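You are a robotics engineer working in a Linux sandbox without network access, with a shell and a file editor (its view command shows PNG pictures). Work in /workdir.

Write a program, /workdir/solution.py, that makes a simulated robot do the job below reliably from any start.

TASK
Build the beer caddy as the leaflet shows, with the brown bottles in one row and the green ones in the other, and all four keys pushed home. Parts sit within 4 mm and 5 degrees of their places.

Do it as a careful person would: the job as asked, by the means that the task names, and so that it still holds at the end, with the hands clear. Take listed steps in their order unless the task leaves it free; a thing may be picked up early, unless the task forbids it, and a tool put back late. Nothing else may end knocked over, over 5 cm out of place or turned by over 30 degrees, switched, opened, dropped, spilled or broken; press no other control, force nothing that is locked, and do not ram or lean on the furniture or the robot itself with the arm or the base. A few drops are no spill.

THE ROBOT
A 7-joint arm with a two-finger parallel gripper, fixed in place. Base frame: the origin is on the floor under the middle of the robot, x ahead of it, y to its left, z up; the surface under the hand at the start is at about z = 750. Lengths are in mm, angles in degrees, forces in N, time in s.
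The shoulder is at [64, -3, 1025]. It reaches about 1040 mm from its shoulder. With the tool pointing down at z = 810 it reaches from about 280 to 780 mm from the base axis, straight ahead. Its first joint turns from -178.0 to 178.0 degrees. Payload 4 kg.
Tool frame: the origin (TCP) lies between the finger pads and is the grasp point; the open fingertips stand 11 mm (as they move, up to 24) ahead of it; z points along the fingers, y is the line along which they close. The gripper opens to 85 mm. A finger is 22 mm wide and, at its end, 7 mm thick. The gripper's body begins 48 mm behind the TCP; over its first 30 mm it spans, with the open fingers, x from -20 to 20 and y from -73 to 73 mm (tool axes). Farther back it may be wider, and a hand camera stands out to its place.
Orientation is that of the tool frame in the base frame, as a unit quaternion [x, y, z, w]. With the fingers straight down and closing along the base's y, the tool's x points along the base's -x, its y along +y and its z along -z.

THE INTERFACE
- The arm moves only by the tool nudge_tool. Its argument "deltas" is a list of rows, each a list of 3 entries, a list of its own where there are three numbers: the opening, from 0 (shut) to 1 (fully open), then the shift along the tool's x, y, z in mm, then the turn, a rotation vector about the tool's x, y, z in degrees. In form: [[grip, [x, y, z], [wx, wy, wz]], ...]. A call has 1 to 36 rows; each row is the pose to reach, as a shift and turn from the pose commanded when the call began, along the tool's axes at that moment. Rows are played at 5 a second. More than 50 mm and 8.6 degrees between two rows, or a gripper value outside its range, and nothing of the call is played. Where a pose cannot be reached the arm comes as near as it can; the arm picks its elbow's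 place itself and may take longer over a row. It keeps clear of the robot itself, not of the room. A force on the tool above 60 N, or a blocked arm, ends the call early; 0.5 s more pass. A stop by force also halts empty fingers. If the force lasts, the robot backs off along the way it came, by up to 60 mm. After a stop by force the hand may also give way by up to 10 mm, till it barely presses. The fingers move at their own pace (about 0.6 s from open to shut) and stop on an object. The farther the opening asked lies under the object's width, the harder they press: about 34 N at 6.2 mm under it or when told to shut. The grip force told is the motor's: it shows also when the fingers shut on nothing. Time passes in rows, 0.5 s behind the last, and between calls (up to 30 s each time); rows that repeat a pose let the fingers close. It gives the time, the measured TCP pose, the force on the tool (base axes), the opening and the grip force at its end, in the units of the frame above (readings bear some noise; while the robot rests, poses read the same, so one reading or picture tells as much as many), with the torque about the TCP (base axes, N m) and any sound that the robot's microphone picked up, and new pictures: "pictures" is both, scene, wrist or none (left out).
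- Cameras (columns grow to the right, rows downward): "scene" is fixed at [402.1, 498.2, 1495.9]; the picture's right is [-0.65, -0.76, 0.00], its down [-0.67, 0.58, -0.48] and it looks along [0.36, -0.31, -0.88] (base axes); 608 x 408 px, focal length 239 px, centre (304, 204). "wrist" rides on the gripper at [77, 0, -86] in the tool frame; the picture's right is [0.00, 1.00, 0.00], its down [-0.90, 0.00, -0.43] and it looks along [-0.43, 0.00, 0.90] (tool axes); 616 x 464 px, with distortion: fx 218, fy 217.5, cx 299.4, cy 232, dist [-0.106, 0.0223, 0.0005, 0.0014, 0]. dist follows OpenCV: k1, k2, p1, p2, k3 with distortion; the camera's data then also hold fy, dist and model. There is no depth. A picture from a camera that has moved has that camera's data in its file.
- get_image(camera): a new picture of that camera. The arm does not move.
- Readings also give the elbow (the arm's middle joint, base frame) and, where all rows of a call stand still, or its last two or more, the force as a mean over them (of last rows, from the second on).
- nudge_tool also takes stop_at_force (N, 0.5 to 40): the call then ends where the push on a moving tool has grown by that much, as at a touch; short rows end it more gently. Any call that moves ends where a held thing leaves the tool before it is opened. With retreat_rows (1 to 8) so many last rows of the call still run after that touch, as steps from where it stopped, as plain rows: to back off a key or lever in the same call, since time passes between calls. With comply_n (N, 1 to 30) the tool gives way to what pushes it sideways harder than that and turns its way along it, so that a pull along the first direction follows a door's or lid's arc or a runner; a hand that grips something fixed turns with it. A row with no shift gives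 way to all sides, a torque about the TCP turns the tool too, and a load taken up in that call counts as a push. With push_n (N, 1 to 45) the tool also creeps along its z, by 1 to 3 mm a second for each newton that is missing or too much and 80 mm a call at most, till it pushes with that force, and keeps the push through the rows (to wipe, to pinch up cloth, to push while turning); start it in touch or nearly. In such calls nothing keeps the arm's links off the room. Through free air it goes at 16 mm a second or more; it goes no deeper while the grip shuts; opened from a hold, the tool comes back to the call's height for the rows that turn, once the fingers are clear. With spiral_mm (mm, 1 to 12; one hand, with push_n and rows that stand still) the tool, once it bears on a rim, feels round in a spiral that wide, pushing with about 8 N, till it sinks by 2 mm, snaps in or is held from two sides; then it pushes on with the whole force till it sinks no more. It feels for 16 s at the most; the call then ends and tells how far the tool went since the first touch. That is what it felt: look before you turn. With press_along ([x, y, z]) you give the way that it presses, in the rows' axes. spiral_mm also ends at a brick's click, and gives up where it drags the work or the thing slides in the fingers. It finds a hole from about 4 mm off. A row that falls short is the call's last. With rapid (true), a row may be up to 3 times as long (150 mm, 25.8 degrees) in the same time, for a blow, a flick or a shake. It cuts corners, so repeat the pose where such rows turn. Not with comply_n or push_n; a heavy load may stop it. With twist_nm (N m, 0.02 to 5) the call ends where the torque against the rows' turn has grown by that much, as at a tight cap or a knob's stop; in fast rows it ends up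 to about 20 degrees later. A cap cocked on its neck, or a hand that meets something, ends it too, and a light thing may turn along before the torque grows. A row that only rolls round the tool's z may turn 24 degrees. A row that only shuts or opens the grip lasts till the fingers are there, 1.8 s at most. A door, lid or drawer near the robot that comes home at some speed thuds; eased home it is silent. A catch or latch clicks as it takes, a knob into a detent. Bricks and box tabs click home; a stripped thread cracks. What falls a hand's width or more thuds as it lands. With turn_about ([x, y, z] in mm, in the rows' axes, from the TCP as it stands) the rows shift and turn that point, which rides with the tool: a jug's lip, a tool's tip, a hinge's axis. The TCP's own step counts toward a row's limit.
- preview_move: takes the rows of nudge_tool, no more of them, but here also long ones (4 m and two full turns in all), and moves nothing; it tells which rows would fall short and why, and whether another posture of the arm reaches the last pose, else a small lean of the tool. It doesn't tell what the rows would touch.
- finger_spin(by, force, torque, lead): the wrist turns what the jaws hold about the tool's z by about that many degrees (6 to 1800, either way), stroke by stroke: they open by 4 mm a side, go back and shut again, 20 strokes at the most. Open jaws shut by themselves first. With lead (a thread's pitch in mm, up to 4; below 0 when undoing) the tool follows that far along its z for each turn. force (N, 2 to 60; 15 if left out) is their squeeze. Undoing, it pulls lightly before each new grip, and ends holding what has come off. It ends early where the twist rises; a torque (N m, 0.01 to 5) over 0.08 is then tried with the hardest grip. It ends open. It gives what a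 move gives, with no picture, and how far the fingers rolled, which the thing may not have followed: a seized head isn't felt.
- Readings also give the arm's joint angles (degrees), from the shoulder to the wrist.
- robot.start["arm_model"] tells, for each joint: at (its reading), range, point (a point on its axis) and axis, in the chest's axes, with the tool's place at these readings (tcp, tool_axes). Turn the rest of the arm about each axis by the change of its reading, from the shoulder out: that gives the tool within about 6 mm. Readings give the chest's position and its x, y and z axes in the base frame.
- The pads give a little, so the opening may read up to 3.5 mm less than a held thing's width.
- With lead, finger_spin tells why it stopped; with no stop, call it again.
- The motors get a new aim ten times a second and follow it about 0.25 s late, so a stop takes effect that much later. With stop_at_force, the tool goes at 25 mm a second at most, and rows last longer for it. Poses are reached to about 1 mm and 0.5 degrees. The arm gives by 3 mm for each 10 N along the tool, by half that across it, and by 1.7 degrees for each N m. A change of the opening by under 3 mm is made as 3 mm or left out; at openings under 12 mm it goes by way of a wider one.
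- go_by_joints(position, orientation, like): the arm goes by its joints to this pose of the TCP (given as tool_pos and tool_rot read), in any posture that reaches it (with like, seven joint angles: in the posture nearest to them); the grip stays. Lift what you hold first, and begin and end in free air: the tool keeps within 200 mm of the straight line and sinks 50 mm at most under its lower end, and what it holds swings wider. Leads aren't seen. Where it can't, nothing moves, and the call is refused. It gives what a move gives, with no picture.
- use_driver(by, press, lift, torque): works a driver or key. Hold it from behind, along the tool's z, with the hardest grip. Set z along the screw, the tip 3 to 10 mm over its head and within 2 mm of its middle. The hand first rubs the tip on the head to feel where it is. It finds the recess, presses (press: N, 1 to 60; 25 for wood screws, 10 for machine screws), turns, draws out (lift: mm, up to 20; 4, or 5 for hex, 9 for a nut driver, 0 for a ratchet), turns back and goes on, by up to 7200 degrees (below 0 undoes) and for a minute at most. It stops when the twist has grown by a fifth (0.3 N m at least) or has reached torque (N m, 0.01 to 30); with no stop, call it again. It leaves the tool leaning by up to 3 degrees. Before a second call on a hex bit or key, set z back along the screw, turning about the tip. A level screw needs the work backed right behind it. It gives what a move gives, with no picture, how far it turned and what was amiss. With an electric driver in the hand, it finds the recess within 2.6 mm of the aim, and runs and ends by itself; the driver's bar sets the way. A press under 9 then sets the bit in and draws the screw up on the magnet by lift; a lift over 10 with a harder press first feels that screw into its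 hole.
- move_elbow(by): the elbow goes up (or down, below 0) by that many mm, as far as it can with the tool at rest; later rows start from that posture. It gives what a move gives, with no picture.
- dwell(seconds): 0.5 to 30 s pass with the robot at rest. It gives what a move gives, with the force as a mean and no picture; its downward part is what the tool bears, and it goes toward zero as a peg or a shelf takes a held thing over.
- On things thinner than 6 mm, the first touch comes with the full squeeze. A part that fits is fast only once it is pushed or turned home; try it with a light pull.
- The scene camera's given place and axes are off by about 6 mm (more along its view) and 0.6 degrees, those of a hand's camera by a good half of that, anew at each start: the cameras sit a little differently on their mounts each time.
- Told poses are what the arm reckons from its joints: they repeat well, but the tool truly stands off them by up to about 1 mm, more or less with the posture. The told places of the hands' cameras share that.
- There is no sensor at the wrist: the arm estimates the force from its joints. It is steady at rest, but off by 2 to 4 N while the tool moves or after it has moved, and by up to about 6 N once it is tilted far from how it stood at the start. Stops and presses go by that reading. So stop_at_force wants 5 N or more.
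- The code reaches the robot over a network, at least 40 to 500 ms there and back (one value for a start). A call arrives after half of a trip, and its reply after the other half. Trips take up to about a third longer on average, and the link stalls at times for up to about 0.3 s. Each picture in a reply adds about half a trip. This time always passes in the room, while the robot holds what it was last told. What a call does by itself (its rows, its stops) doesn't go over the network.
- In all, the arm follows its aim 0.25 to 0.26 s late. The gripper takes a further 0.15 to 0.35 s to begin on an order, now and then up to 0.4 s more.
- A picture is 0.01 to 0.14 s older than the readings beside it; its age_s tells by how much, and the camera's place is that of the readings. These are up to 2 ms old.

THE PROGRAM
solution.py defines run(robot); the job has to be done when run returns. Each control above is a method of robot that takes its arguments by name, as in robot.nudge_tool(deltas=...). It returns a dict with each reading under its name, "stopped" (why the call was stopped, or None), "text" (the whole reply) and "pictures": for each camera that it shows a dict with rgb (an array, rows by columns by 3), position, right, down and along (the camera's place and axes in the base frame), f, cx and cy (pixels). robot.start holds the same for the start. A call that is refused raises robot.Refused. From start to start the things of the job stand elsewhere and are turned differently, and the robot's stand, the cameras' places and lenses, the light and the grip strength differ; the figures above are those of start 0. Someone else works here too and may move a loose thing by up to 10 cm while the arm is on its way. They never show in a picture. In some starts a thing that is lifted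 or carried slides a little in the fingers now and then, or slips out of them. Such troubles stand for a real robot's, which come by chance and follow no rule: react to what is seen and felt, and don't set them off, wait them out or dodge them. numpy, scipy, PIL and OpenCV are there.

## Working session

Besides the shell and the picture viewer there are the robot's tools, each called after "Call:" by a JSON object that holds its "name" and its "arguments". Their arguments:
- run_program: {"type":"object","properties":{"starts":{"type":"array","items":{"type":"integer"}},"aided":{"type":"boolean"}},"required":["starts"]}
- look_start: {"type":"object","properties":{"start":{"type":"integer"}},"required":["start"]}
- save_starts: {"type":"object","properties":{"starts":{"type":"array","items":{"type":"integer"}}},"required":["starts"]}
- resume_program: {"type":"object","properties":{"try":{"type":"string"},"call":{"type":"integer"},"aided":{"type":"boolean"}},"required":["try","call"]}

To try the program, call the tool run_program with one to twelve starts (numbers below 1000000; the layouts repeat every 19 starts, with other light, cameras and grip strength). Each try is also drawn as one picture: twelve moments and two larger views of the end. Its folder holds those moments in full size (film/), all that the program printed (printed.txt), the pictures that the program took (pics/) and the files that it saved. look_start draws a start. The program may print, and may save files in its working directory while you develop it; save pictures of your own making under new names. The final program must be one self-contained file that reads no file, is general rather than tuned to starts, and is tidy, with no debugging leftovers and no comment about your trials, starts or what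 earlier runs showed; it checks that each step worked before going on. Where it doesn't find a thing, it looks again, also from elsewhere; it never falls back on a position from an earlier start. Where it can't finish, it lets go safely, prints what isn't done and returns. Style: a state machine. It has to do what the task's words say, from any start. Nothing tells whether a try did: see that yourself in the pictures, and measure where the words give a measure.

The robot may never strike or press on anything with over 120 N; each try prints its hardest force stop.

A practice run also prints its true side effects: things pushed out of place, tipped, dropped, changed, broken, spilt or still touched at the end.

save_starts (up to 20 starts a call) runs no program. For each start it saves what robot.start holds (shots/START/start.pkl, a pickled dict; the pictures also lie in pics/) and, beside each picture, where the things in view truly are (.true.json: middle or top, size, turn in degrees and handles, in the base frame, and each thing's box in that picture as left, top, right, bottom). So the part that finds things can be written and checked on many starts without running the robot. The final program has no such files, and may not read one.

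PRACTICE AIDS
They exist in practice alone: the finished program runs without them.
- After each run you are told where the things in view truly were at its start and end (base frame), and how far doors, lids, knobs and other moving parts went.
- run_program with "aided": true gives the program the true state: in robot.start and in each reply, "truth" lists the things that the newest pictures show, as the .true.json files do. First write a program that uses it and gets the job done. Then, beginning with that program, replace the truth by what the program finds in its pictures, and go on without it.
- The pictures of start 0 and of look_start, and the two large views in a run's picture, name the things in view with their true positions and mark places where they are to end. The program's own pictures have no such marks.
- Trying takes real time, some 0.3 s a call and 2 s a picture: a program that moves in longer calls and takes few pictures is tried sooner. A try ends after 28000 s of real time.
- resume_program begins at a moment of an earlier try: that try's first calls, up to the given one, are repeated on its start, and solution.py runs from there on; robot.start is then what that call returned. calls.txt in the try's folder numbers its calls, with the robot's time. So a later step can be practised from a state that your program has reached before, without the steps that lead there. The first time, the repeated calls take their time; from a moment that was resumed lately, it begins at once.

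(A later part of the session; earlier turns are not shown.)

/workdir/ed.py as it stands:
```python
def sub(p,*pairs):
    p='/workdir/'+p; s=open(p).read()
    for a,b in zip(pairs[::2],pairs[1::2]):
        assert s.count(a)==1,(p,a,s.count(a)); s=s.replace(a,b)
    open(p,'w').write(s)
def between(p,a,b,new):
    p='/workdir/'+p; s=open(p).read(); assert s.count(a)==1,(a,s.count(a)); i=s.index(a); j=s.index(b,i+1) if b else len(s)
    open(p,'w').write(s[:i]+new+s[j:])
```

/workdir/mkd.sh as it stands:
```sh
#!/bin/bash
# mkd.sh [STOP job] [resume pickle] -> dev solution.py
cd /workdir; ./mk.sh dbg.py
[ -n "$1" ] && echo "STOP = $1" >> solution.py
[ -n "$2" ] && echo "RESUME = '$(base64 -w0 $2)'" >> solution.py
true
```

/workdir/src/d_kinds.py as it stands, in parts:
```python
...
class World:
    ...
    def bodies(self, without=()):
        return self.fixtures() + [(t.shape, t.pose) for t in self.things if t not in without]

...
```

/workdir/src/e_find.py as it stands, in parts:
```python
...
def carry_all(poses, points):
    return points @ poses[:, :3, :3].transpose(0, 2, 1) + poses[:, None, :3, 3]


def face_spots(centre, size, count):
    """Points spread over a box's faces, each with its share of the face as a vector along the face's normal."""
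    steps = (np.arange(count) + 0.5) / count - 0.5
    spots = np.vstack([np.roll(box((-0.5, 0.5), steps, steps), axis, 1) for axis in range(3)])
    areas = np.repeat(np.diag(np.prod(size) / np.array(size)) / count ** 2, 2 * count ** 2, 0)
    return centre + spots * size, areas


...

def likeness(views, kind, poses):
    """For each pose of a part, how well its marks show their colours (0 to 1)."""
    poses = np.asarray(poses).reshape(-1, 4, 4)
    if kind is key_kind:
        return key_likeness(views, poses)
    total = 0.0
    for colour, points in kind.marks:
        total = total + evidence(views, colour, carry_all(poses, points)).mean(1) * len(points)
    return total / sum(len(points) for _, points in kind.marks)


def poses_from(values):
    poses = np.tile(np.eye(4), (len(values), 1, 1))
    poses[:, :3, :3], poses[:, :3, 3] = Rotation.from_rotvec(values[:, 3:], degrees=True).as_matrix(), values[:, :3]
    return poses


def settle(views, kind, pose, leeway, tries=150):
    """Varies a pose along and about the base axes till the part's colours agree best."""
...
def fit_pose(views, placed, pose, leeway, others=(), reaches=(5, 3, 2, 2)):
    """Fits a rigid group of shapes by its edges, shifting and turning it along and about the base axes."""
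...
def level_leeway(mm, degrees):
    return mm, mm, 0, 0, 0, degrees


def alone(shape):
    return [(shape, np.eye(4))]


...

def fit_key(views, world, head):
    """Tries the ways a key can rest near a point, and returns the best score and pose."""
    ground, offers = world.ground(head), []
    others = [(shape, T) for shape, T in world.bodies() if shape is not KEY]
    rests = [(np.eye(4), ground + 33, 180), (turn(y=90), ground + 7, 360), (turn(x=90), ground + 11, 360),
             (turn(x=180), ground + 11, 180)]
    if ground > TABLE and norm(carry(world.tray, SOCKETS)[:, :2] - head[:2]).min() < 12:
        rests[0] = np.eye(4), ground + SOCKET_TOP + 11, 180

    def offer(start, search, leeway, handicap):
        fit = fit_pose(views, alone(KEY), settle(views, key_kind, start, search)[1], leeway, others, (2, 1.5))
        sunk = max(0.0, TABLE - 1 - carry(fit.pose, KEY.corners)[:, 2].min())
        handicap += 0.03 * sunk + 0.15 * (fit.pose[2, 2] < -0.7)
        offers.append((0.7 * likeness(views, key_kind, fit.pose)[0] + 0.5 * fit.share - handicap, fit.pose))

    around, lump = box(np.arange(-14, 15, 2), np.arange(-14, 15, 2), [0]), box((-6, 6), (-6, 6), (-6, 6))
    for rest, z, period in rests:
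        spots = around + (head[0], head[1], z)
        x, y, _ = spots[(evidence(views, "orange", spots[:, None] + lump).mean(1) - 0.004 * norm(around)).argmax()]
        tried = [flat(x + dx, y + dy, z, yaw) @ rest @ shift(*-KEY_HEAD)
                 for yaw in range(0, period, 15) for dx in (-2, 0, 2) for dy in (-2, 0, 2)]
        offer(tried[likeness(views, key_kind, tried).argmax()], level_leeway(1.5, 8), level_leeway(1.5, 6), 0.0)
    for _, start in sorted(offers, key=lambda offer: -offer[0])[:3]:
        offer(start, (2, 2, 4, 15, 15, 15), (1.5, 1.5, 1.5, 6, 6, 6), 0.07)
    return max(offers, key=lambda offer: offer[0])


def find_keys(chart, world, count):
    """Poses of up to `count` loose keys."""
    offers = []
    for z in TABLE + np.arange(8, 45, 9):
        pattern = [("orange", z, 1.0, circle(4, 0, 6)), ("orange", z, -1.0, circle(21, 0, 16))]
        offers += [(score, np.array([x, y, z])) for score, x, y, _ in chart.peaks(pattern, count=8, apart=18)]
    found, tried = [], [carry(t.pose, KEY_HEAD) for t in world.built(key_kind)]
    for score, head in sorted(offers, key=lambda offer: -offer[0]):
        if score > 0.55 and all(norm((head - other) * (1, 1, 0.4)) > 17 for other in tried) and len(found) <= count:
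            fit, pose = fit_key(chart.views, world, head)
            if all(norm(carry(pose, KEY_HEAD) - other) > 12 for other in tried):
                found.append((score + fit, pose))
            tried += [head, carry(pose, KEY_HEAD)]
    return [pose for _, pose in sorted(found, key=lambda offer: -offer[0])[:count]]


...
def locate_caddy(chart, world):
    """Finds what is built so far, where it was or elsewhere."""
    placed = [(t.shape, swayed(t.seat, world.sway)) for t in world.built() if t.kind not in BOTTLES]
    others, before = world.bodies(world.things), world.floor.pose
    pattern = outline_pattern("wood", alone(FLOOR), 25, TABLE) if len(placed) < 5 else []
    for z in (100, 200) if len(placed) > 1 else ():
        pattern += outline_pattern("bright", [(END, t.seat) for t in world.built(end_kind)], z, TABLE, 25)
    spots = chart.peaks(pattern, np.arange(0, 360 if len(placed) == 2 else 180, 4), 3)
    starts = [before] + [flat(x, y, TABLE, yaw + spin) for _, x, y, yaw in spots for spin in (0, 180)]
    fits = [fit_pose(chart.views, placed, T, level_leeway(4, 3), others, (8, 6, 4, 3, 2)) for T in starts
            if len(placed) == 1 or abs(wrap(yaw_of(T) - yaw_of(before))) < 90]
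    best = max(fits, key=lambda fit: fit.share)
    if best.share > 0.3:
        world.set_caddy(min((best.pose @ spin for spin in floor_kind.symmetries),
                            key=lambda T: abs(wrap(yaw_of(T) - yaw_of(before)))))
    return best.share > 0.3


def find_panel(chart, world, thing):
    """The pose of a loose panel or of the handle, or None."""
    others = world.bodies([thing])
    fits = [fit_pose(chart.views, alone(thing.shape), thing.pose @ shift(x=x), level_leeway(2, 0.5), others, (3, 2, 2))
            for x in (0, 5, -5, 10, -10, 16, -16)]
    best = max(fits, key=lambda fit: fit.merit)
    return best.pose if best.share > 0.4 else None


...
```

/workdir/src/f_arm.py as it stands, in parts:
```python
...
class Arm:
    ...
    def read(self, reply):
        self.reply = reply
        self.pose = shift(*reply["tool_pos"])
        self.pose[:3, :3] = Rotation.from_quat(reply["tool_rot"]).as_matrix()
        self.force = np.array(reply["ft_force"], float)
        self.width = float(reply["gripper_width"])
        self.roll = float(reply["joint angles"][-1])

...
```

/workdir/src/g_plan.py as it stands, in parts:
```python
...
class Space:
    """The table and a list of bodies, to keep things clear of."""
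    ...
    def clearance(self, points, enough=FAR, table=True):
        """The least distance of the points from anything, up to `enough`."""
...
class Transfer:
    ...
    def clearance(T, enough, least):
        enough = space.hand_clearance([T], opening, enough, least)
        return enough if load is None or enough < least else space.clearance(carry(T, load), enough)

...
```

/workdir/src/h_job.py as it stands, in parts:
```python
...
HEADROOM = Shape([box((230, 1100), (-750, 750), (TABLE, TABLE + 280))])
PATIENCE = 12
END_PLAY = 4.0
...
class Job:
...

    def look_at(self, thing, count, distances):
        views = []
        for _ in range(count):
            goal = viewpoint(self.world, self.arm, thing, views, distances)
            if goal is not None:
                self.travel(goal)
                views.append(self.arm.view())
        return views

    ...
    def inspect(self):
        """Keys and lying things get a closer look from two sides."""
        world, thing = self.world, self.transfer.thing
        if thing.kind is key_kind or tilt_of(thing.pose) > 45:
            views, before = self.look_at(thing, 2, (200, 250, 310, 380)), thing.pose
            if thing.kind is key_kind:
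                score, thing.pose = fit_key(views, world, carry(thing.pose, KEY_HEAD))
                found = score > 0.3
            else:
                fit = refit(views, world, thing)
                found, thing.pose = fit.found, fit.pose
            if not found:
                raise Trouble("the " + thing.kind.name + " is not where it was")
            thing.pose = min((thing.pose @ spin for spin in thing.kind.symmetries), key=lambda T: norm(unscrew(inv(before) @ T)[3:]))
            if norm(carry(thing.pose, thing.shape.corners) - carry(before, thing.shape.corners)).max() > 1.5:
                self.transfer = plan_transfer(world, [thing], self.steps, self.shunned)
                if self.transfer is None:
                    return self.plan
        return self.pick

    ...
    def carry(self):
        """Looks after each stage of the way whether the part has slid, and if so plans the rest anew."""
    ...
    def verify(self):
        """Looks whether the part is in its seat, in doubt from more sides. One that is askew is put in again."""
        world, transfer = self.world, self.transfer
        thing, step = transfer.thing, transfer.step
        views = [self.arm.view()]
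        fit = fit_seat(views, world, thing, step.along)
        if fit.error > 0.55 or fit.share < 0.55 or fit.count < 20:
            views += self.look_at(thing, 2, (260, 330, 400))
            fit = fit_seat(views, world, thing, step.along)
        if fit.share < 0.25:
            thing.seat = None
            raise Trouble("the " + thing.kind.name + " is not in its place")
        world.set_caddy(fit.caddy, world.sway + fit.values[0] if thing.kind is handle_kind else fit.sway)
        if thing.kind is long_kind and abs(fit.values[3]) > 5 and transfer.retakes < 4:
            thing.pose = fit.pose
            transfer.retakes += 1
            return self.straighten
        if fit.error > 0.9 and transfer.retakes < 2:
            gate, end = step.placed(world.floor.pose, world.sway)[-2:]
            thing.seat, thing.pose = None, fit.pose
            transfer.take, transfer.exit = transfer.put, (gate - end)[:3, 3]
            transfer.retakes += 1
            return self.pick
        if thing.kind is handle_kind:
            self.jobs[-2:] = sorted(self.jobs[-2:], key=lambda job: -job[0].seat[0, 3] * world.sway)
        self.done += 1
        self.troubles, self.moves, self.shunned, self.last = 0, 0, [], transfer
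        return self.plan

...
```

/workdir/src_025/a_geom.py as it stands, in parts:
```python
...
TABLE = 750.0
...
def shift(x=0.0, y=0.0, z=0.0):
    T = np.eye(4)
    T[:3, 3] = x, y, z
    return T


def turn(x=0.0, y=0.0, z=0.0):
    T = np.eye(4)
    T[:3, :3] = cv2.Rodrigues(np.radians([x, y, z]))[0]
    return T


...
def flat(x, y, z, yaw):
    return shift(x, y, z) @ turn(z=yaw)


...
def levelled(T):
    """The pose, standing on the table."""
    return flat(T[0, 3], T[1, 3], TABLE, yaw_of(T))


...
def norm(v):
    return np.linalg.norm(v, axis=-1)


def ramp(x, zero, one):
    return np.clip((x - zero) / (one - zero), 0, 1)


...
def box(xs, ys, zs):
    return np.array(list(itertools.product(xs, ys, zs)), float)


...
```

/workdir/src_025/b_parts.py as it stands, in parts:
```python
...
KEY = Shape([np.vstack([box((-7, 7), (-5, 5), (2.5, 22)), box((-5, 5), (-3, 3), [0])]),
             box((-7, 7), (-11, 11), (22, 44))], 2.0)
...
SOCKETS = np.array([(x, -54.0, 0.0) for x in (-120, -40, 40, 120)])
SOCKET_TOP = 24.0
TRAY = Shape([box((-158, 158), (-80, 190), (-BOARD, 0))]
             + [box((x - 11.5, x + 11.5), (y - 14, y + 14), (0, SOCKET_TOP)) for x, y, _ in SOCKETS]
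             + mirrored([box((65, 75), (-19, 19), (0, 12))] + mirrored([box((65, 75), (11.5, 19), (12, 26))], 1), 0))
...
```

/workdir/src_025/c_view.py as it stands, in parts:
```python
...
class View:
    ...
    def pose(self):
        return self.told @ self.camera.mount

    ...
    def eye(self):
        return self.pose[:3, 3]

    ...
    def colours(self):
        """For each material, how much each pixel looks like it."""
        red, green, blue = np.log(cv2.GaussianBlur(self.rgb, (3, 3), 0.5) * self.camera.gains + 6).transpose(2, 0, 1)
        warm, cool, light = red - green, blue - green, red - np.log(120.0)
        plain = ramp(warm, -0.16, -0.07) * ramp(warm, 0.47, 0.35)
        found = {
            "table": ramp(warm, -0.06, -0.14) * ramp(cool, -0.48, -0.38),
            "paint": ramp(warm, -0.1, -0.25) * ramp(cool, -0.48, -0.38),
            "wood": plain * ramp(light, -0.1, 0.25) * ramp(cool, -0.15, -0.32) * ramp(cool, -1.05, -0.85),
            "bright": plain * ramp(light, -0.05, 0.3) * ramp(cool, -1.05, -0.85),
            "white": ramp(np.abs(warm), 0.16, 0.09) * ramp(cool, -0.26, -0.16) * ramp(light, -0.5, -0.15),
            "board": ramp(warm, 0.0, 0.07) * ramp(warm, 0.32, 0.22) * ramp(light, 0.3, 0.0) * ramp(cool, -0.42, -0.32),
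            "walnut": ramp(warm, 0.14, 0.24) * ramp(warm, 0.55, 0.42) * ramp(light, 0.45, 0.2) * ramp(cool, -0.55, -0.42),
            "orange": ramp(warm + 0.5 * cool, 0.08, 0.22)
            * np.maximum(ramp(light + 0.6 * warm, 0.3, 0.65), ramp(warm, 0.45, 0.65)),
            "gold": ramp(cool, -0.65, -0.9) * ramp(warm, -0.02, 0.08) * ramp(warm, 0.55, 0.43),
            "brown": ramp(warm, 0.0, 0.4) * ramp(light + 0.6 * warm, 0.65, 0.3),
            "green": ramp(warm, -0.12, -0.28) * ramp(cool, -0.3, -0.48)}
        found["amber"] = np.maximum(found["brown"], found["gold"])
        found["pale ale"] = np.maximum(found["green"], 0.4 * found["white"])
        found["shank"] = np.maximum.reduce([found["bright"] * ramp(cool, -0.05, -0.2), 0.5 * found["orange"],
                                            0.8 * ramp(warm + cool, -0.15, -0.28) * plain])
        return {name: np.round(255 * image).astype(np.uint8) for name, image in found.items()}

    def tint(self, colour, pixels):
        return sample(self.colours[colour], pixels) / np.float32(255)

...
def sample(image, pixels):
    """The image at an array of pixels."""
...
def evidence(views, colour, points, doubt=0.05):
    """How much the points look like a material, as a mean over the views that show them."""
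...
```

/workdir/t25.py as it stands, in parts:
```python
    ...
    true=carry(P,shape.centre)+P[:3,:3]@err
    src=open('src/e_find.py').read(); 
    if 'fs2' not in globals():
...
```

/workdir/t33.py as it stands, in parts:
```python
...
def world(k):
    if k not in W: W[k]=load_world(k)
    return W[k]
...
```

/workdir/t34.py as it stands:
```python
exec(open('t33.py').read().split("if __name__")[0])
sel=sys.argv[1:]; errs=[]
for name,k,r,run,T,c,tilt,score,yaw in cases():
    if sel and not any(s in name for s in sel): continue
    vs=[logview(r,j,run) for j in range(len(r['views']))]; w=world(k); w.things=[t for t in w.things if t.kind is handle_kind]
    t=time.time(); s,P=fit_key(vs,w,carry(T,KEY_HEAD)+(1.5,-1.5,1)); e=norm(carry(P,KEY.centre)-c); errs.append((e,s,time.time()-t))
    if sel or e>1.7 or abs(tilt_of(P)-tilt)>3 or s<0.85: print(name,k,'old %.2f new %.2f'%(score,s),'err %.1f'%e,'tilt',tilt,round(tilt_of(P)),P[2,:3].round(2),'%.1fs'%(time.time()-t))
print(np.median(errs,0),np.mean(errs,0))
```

```bash
cd /workdir; python3 - <<'E'
exec(open('/workdir/ed.py').read())
between('src/e_find.py','def face_spots(','def likeness(','''class Block:
    """A box of one material. Its spots lie all over it, each with its share of a face along that face's normal."""

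    def __init__(self, colour, worth, centre, size, count):
        self.colour, self.centre, self.half = colour, np.array(centre, float), np.array(size) / 2
        steps = (np.arange(count) + 0.5) / count - 0.5
        spots = np.vstack([np.roll(box((-0.5, 0.5), steps, steps), axis, 1) for axis in range(3)])
        self.spots, self.areas = self.centre + spots * size, worth * np.trunc(2 * spots) * np.prod(size) / size / count ** 2

    def hides(self, points, sights):
        """For each line of sight, which of the points lie behind the box."""
        ends = [(self.centre + side * self.half - points) / (sights[:, None] + 1e-9) for side in (1, -1)]
        return np.maximum(np.minimum(*ends).max(2), 0) < np.maximum(*ends).min(2)


KEY_HEAD = np.array([0.0, 0.0, 33.0])
KEY_BLOCKS = Block("orange", 1.0, KEY_HEAD, (14, 22, 22), 4), Block("shank", 0.6, (0, 0, 11.5), (13, 9, 21.5), 3)


def key_likeness(views, poses):
    """The area of a key's outline that has its colours, less the area that hasn't, in units of its head."""
    total, weight = 0.0, 0.1
    for view in views:
        sight = view.eye - carry(poses[0], KEY_HEAD)
        sights = sight / norm(sight) @ poses[:, :3, :3]
        shown = sample(view.unmasked, view.pixels(carry(poses[0], KEY_BLOCKS[0].spots))).mean() ** 2
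        for block, other in (KEY_BLOCKS, KEY_BLOCKS[::-1]) if shown > 0.1 else ():
            pixels = view.pixels(carry_all(poses, block.spots))
            agreement = (2 * view.tint(block.colour, pixels) - 1) * sample(view.unmasked, pixels)
            areas = np.maximum(sights @ block.areas.T, 0) * ~other.hides(block.spots, sights)
            total = total + shown * np.sum(agreement * areas, 1) / 550
        weight += shown
    return total / weight + np.zeros(len(poses))


''')
sub('src/c_view.py','''np.maximum.reduce([found["bright"] * ramp(cool, -0.05, -0.2), 0.5 * found["orange"],
                                            0.8 * ramp(warm + cool, -0.15, -0.28) * plain])''','''np.maximum.reduce([found["bright"] * ramp(cool, -0.05, -0.2), 0.25 * found["orange"],
                                            0.8 * ramp(warm + cool, -0.15, -0.28) * plain])''')
between('src/e_find.py','def fit_key(','def find_keys(','''def fit_key(views, world, head):
    """Tries the ways a key can rest or lean near a point, and returns the best score and pose."""
    ground, offers = world.ground(head), []
    others = [(shape, T) for shape, T in world.bodies() if shape is not KEY]
    rests = [(np.eye(4), ground + 33, 180), (turn(y=90), ground + 7, 360), (turn(x=90), ground + 11, 360),
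             (turn(x=180), ground + 11, 180)]
    if ground > TABLE and norm(carry(world.tray, SOCKETS)[:, :2] - head[:2]).min() < 12:
        rests[0] = np.eye(4), ground + SOCKET_TOP + 11, 180

    def offer(start, search, leeway, handicap):
        fit = fit_pose(views, alone(KEY), settle(views, key_kind, start, search)[1], leeway, others, (2, 1.5))
        gap = Space([(shape, T) for shape, T in others if shape is not TRAY or handicap]).clearance(carry(fit.pose, KEY.surface), 9)
        handicap += 0.04 * max(0, -1 - gap, (gap - 2) * (handicap > 0)) + 0.1 * (fit.pose[2, 2] < -0.7)
        offers.append((0.7 * likeness(views, key_kind, fit.pose)[0] + 0.5 * fit.share - handicap, fit.pose))

    def orange_spot(heights):
        around, lump = box(np.arange(-14, 15, 2), np.arange(-14, 15, 2), heights), box((-6, 6), (-6, 6), (-6, 6))
        spots = around + (head[0], head[1], 0)
        return spots[(evidence(views, "orange", spots[:, None] + lump).mean(1) - 0.004 * norm(around[:, :2])).argmax()]

    for rest, z, period in rests:
        x, y, _ = orange_spot([z])
        tried = [flat(x + dx, y + dy, z, yaw) @ rest @ shift(*-KEY_HEAD)
                 for yaw in range(0, period, 15) for dx in (-2, 0, 2) for dy in (-2, 0, 2)]
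        offer(tried[likeness(views, key_kind, tried).argmax()], level_leeway(1.5, 8), level_leeway(1.5, 6), 0.0)
    turns = poses_from(np.c_[np.zeros((1500, 3)), Rotation.random(1500, 0).as_rotvec(degrees=True)])
    tried = shift(*orange_spot(np.arange(TABLE + 7, ground + 40, 2))) @ turns @ shift(*-KEY_HEAD)
    leaning = [*tried[np.argsort(-likeness(views, key_kind, tried))[:5]]]
    for start in leaning + [pose for _, pose in sorted(offers, key=lambda offer: -offer[0])[:3]]:
        offer(start, (2, 2, 3, 12, 12, 12), (1.5, 1.5, 1.5, 6, 6, 6), 0.07)
    return max(offers, key=lambda offer: offer[0])


''')
# Space moves up, before the finders
s=open('/workdir/src/g_plan.py').read()
E
python3 t34.py
```

```text
025.19[50] 0 old 0.83 new 0.80 err 1.7 tilt 0.0 0 [0. 0. 1.] 1.3s
025.19[57] 0 old 0.93 new 0.92 err 1.8 tilt 0.0 0 [0. 0. 1.] 1.3s
025.21[32] 2 old 0.78 new 0.77 err 0.7 tilt 0.0 0 [0. 0. 1.] 1.3s
025.22[55] 3 old 0.42 new 0.68 err 0.9 tilt 180.0 180 [ 0.  0. -1.] 1.3s
025.22[59] 3 old 0.44 new 0.73 err 0.7 tilt 180.0 180 [ 0.  0. -1.] 0.9s
025.24[40] 5 old 0.80 new 0.75 err 1.3 tilt 0.0 0 [0. 0. 1.] 1.1s
025.25[41] 6 old 0.70 new 0.70 err 0.1 tilt 0.0 0 [0. 0. 1.] 0.8s
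025.25[197] 6 old 0.84 new 0.84 err 0.5 tilt 0.0 0 [0. 0. 1.] 0.9s
025.32[142] 13 old 1.07 new 1.16 err 1.8 tilt 105.0 106 [ 0.96 -0.02 -0.28] 1.1s
025.34[32] 15 old 1.06 new 1.06 err 1.9 tilt 0.0 0 [0. 0. 1.] 1.6s
[0.86 0.98 1.08] [0.92 0.99 1.06]
```

```bash
cd /workdir; python3 - <<'E'
exec(open('/workdir/ed.py').read())
sub('src/e_find.py','others, before = world.bodies(world.things), world.floor.pose','others, before = world.bodies(world.things), levelled(world.floor.pose)',
'''    fits = [fit_pose(chart.views, alone(thing.shape), thing.pose @ shift(x=x), level_leeway(2, 0.5), others, (3, 2, 2))
            for x in (0, 5, -5, 10, -10, 16, -16)]''','''    fits = [fit_pose(chart.views, alone(thing.shape), thing.pose @ shift(x, y), level_leeway(2, 0.5), others, (3, 2, 2))
            for x in (0, 5, -5, 10, -10, 16, -16) for y in (0, 5, -5)]''')
sub('src/h_job.py','''    def look_at(self, thing, count, distances):
        views = []
''','''    def look_at(self, thing, count, distances, earlier=()):
        views = list(earlier)
''',
'''            views, before = self.look_at(thing, 2, (200, 250, 310, 380)), thing.pose
            if thing.kind is key_kind:
                score, thing.pose = fit_key(views, world, carry(thing.pose, KEY_HEAD))
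                found = score > 0.3
''','''            views, before = self.look_at(thing, 2, CLOSE_BY), thing.pose
            if thing.kind is key_kind:
                score, thing.pose = fit_key(views, world, carry(before, KEY_HEAD))
                if score < 0.75:
                    score, thing.pose = fit_key(self.look_at(thing, 2, CLOSE_BY, views), world, carry(before, KEY_HEAD))
                found = score > 0.3
''',
'PATIENCE = 12','CLOSE_BY = (200, 250, 310, 380)\nPATIENCE = 12',
'''            views += self.look_at(thing, 2, (260, 330, 400))
''','''            views = self.look_at(thing, 2, (260, 330, 400), views)
''')
E
./mkd.sh
```

```text
2411 solution.py
```

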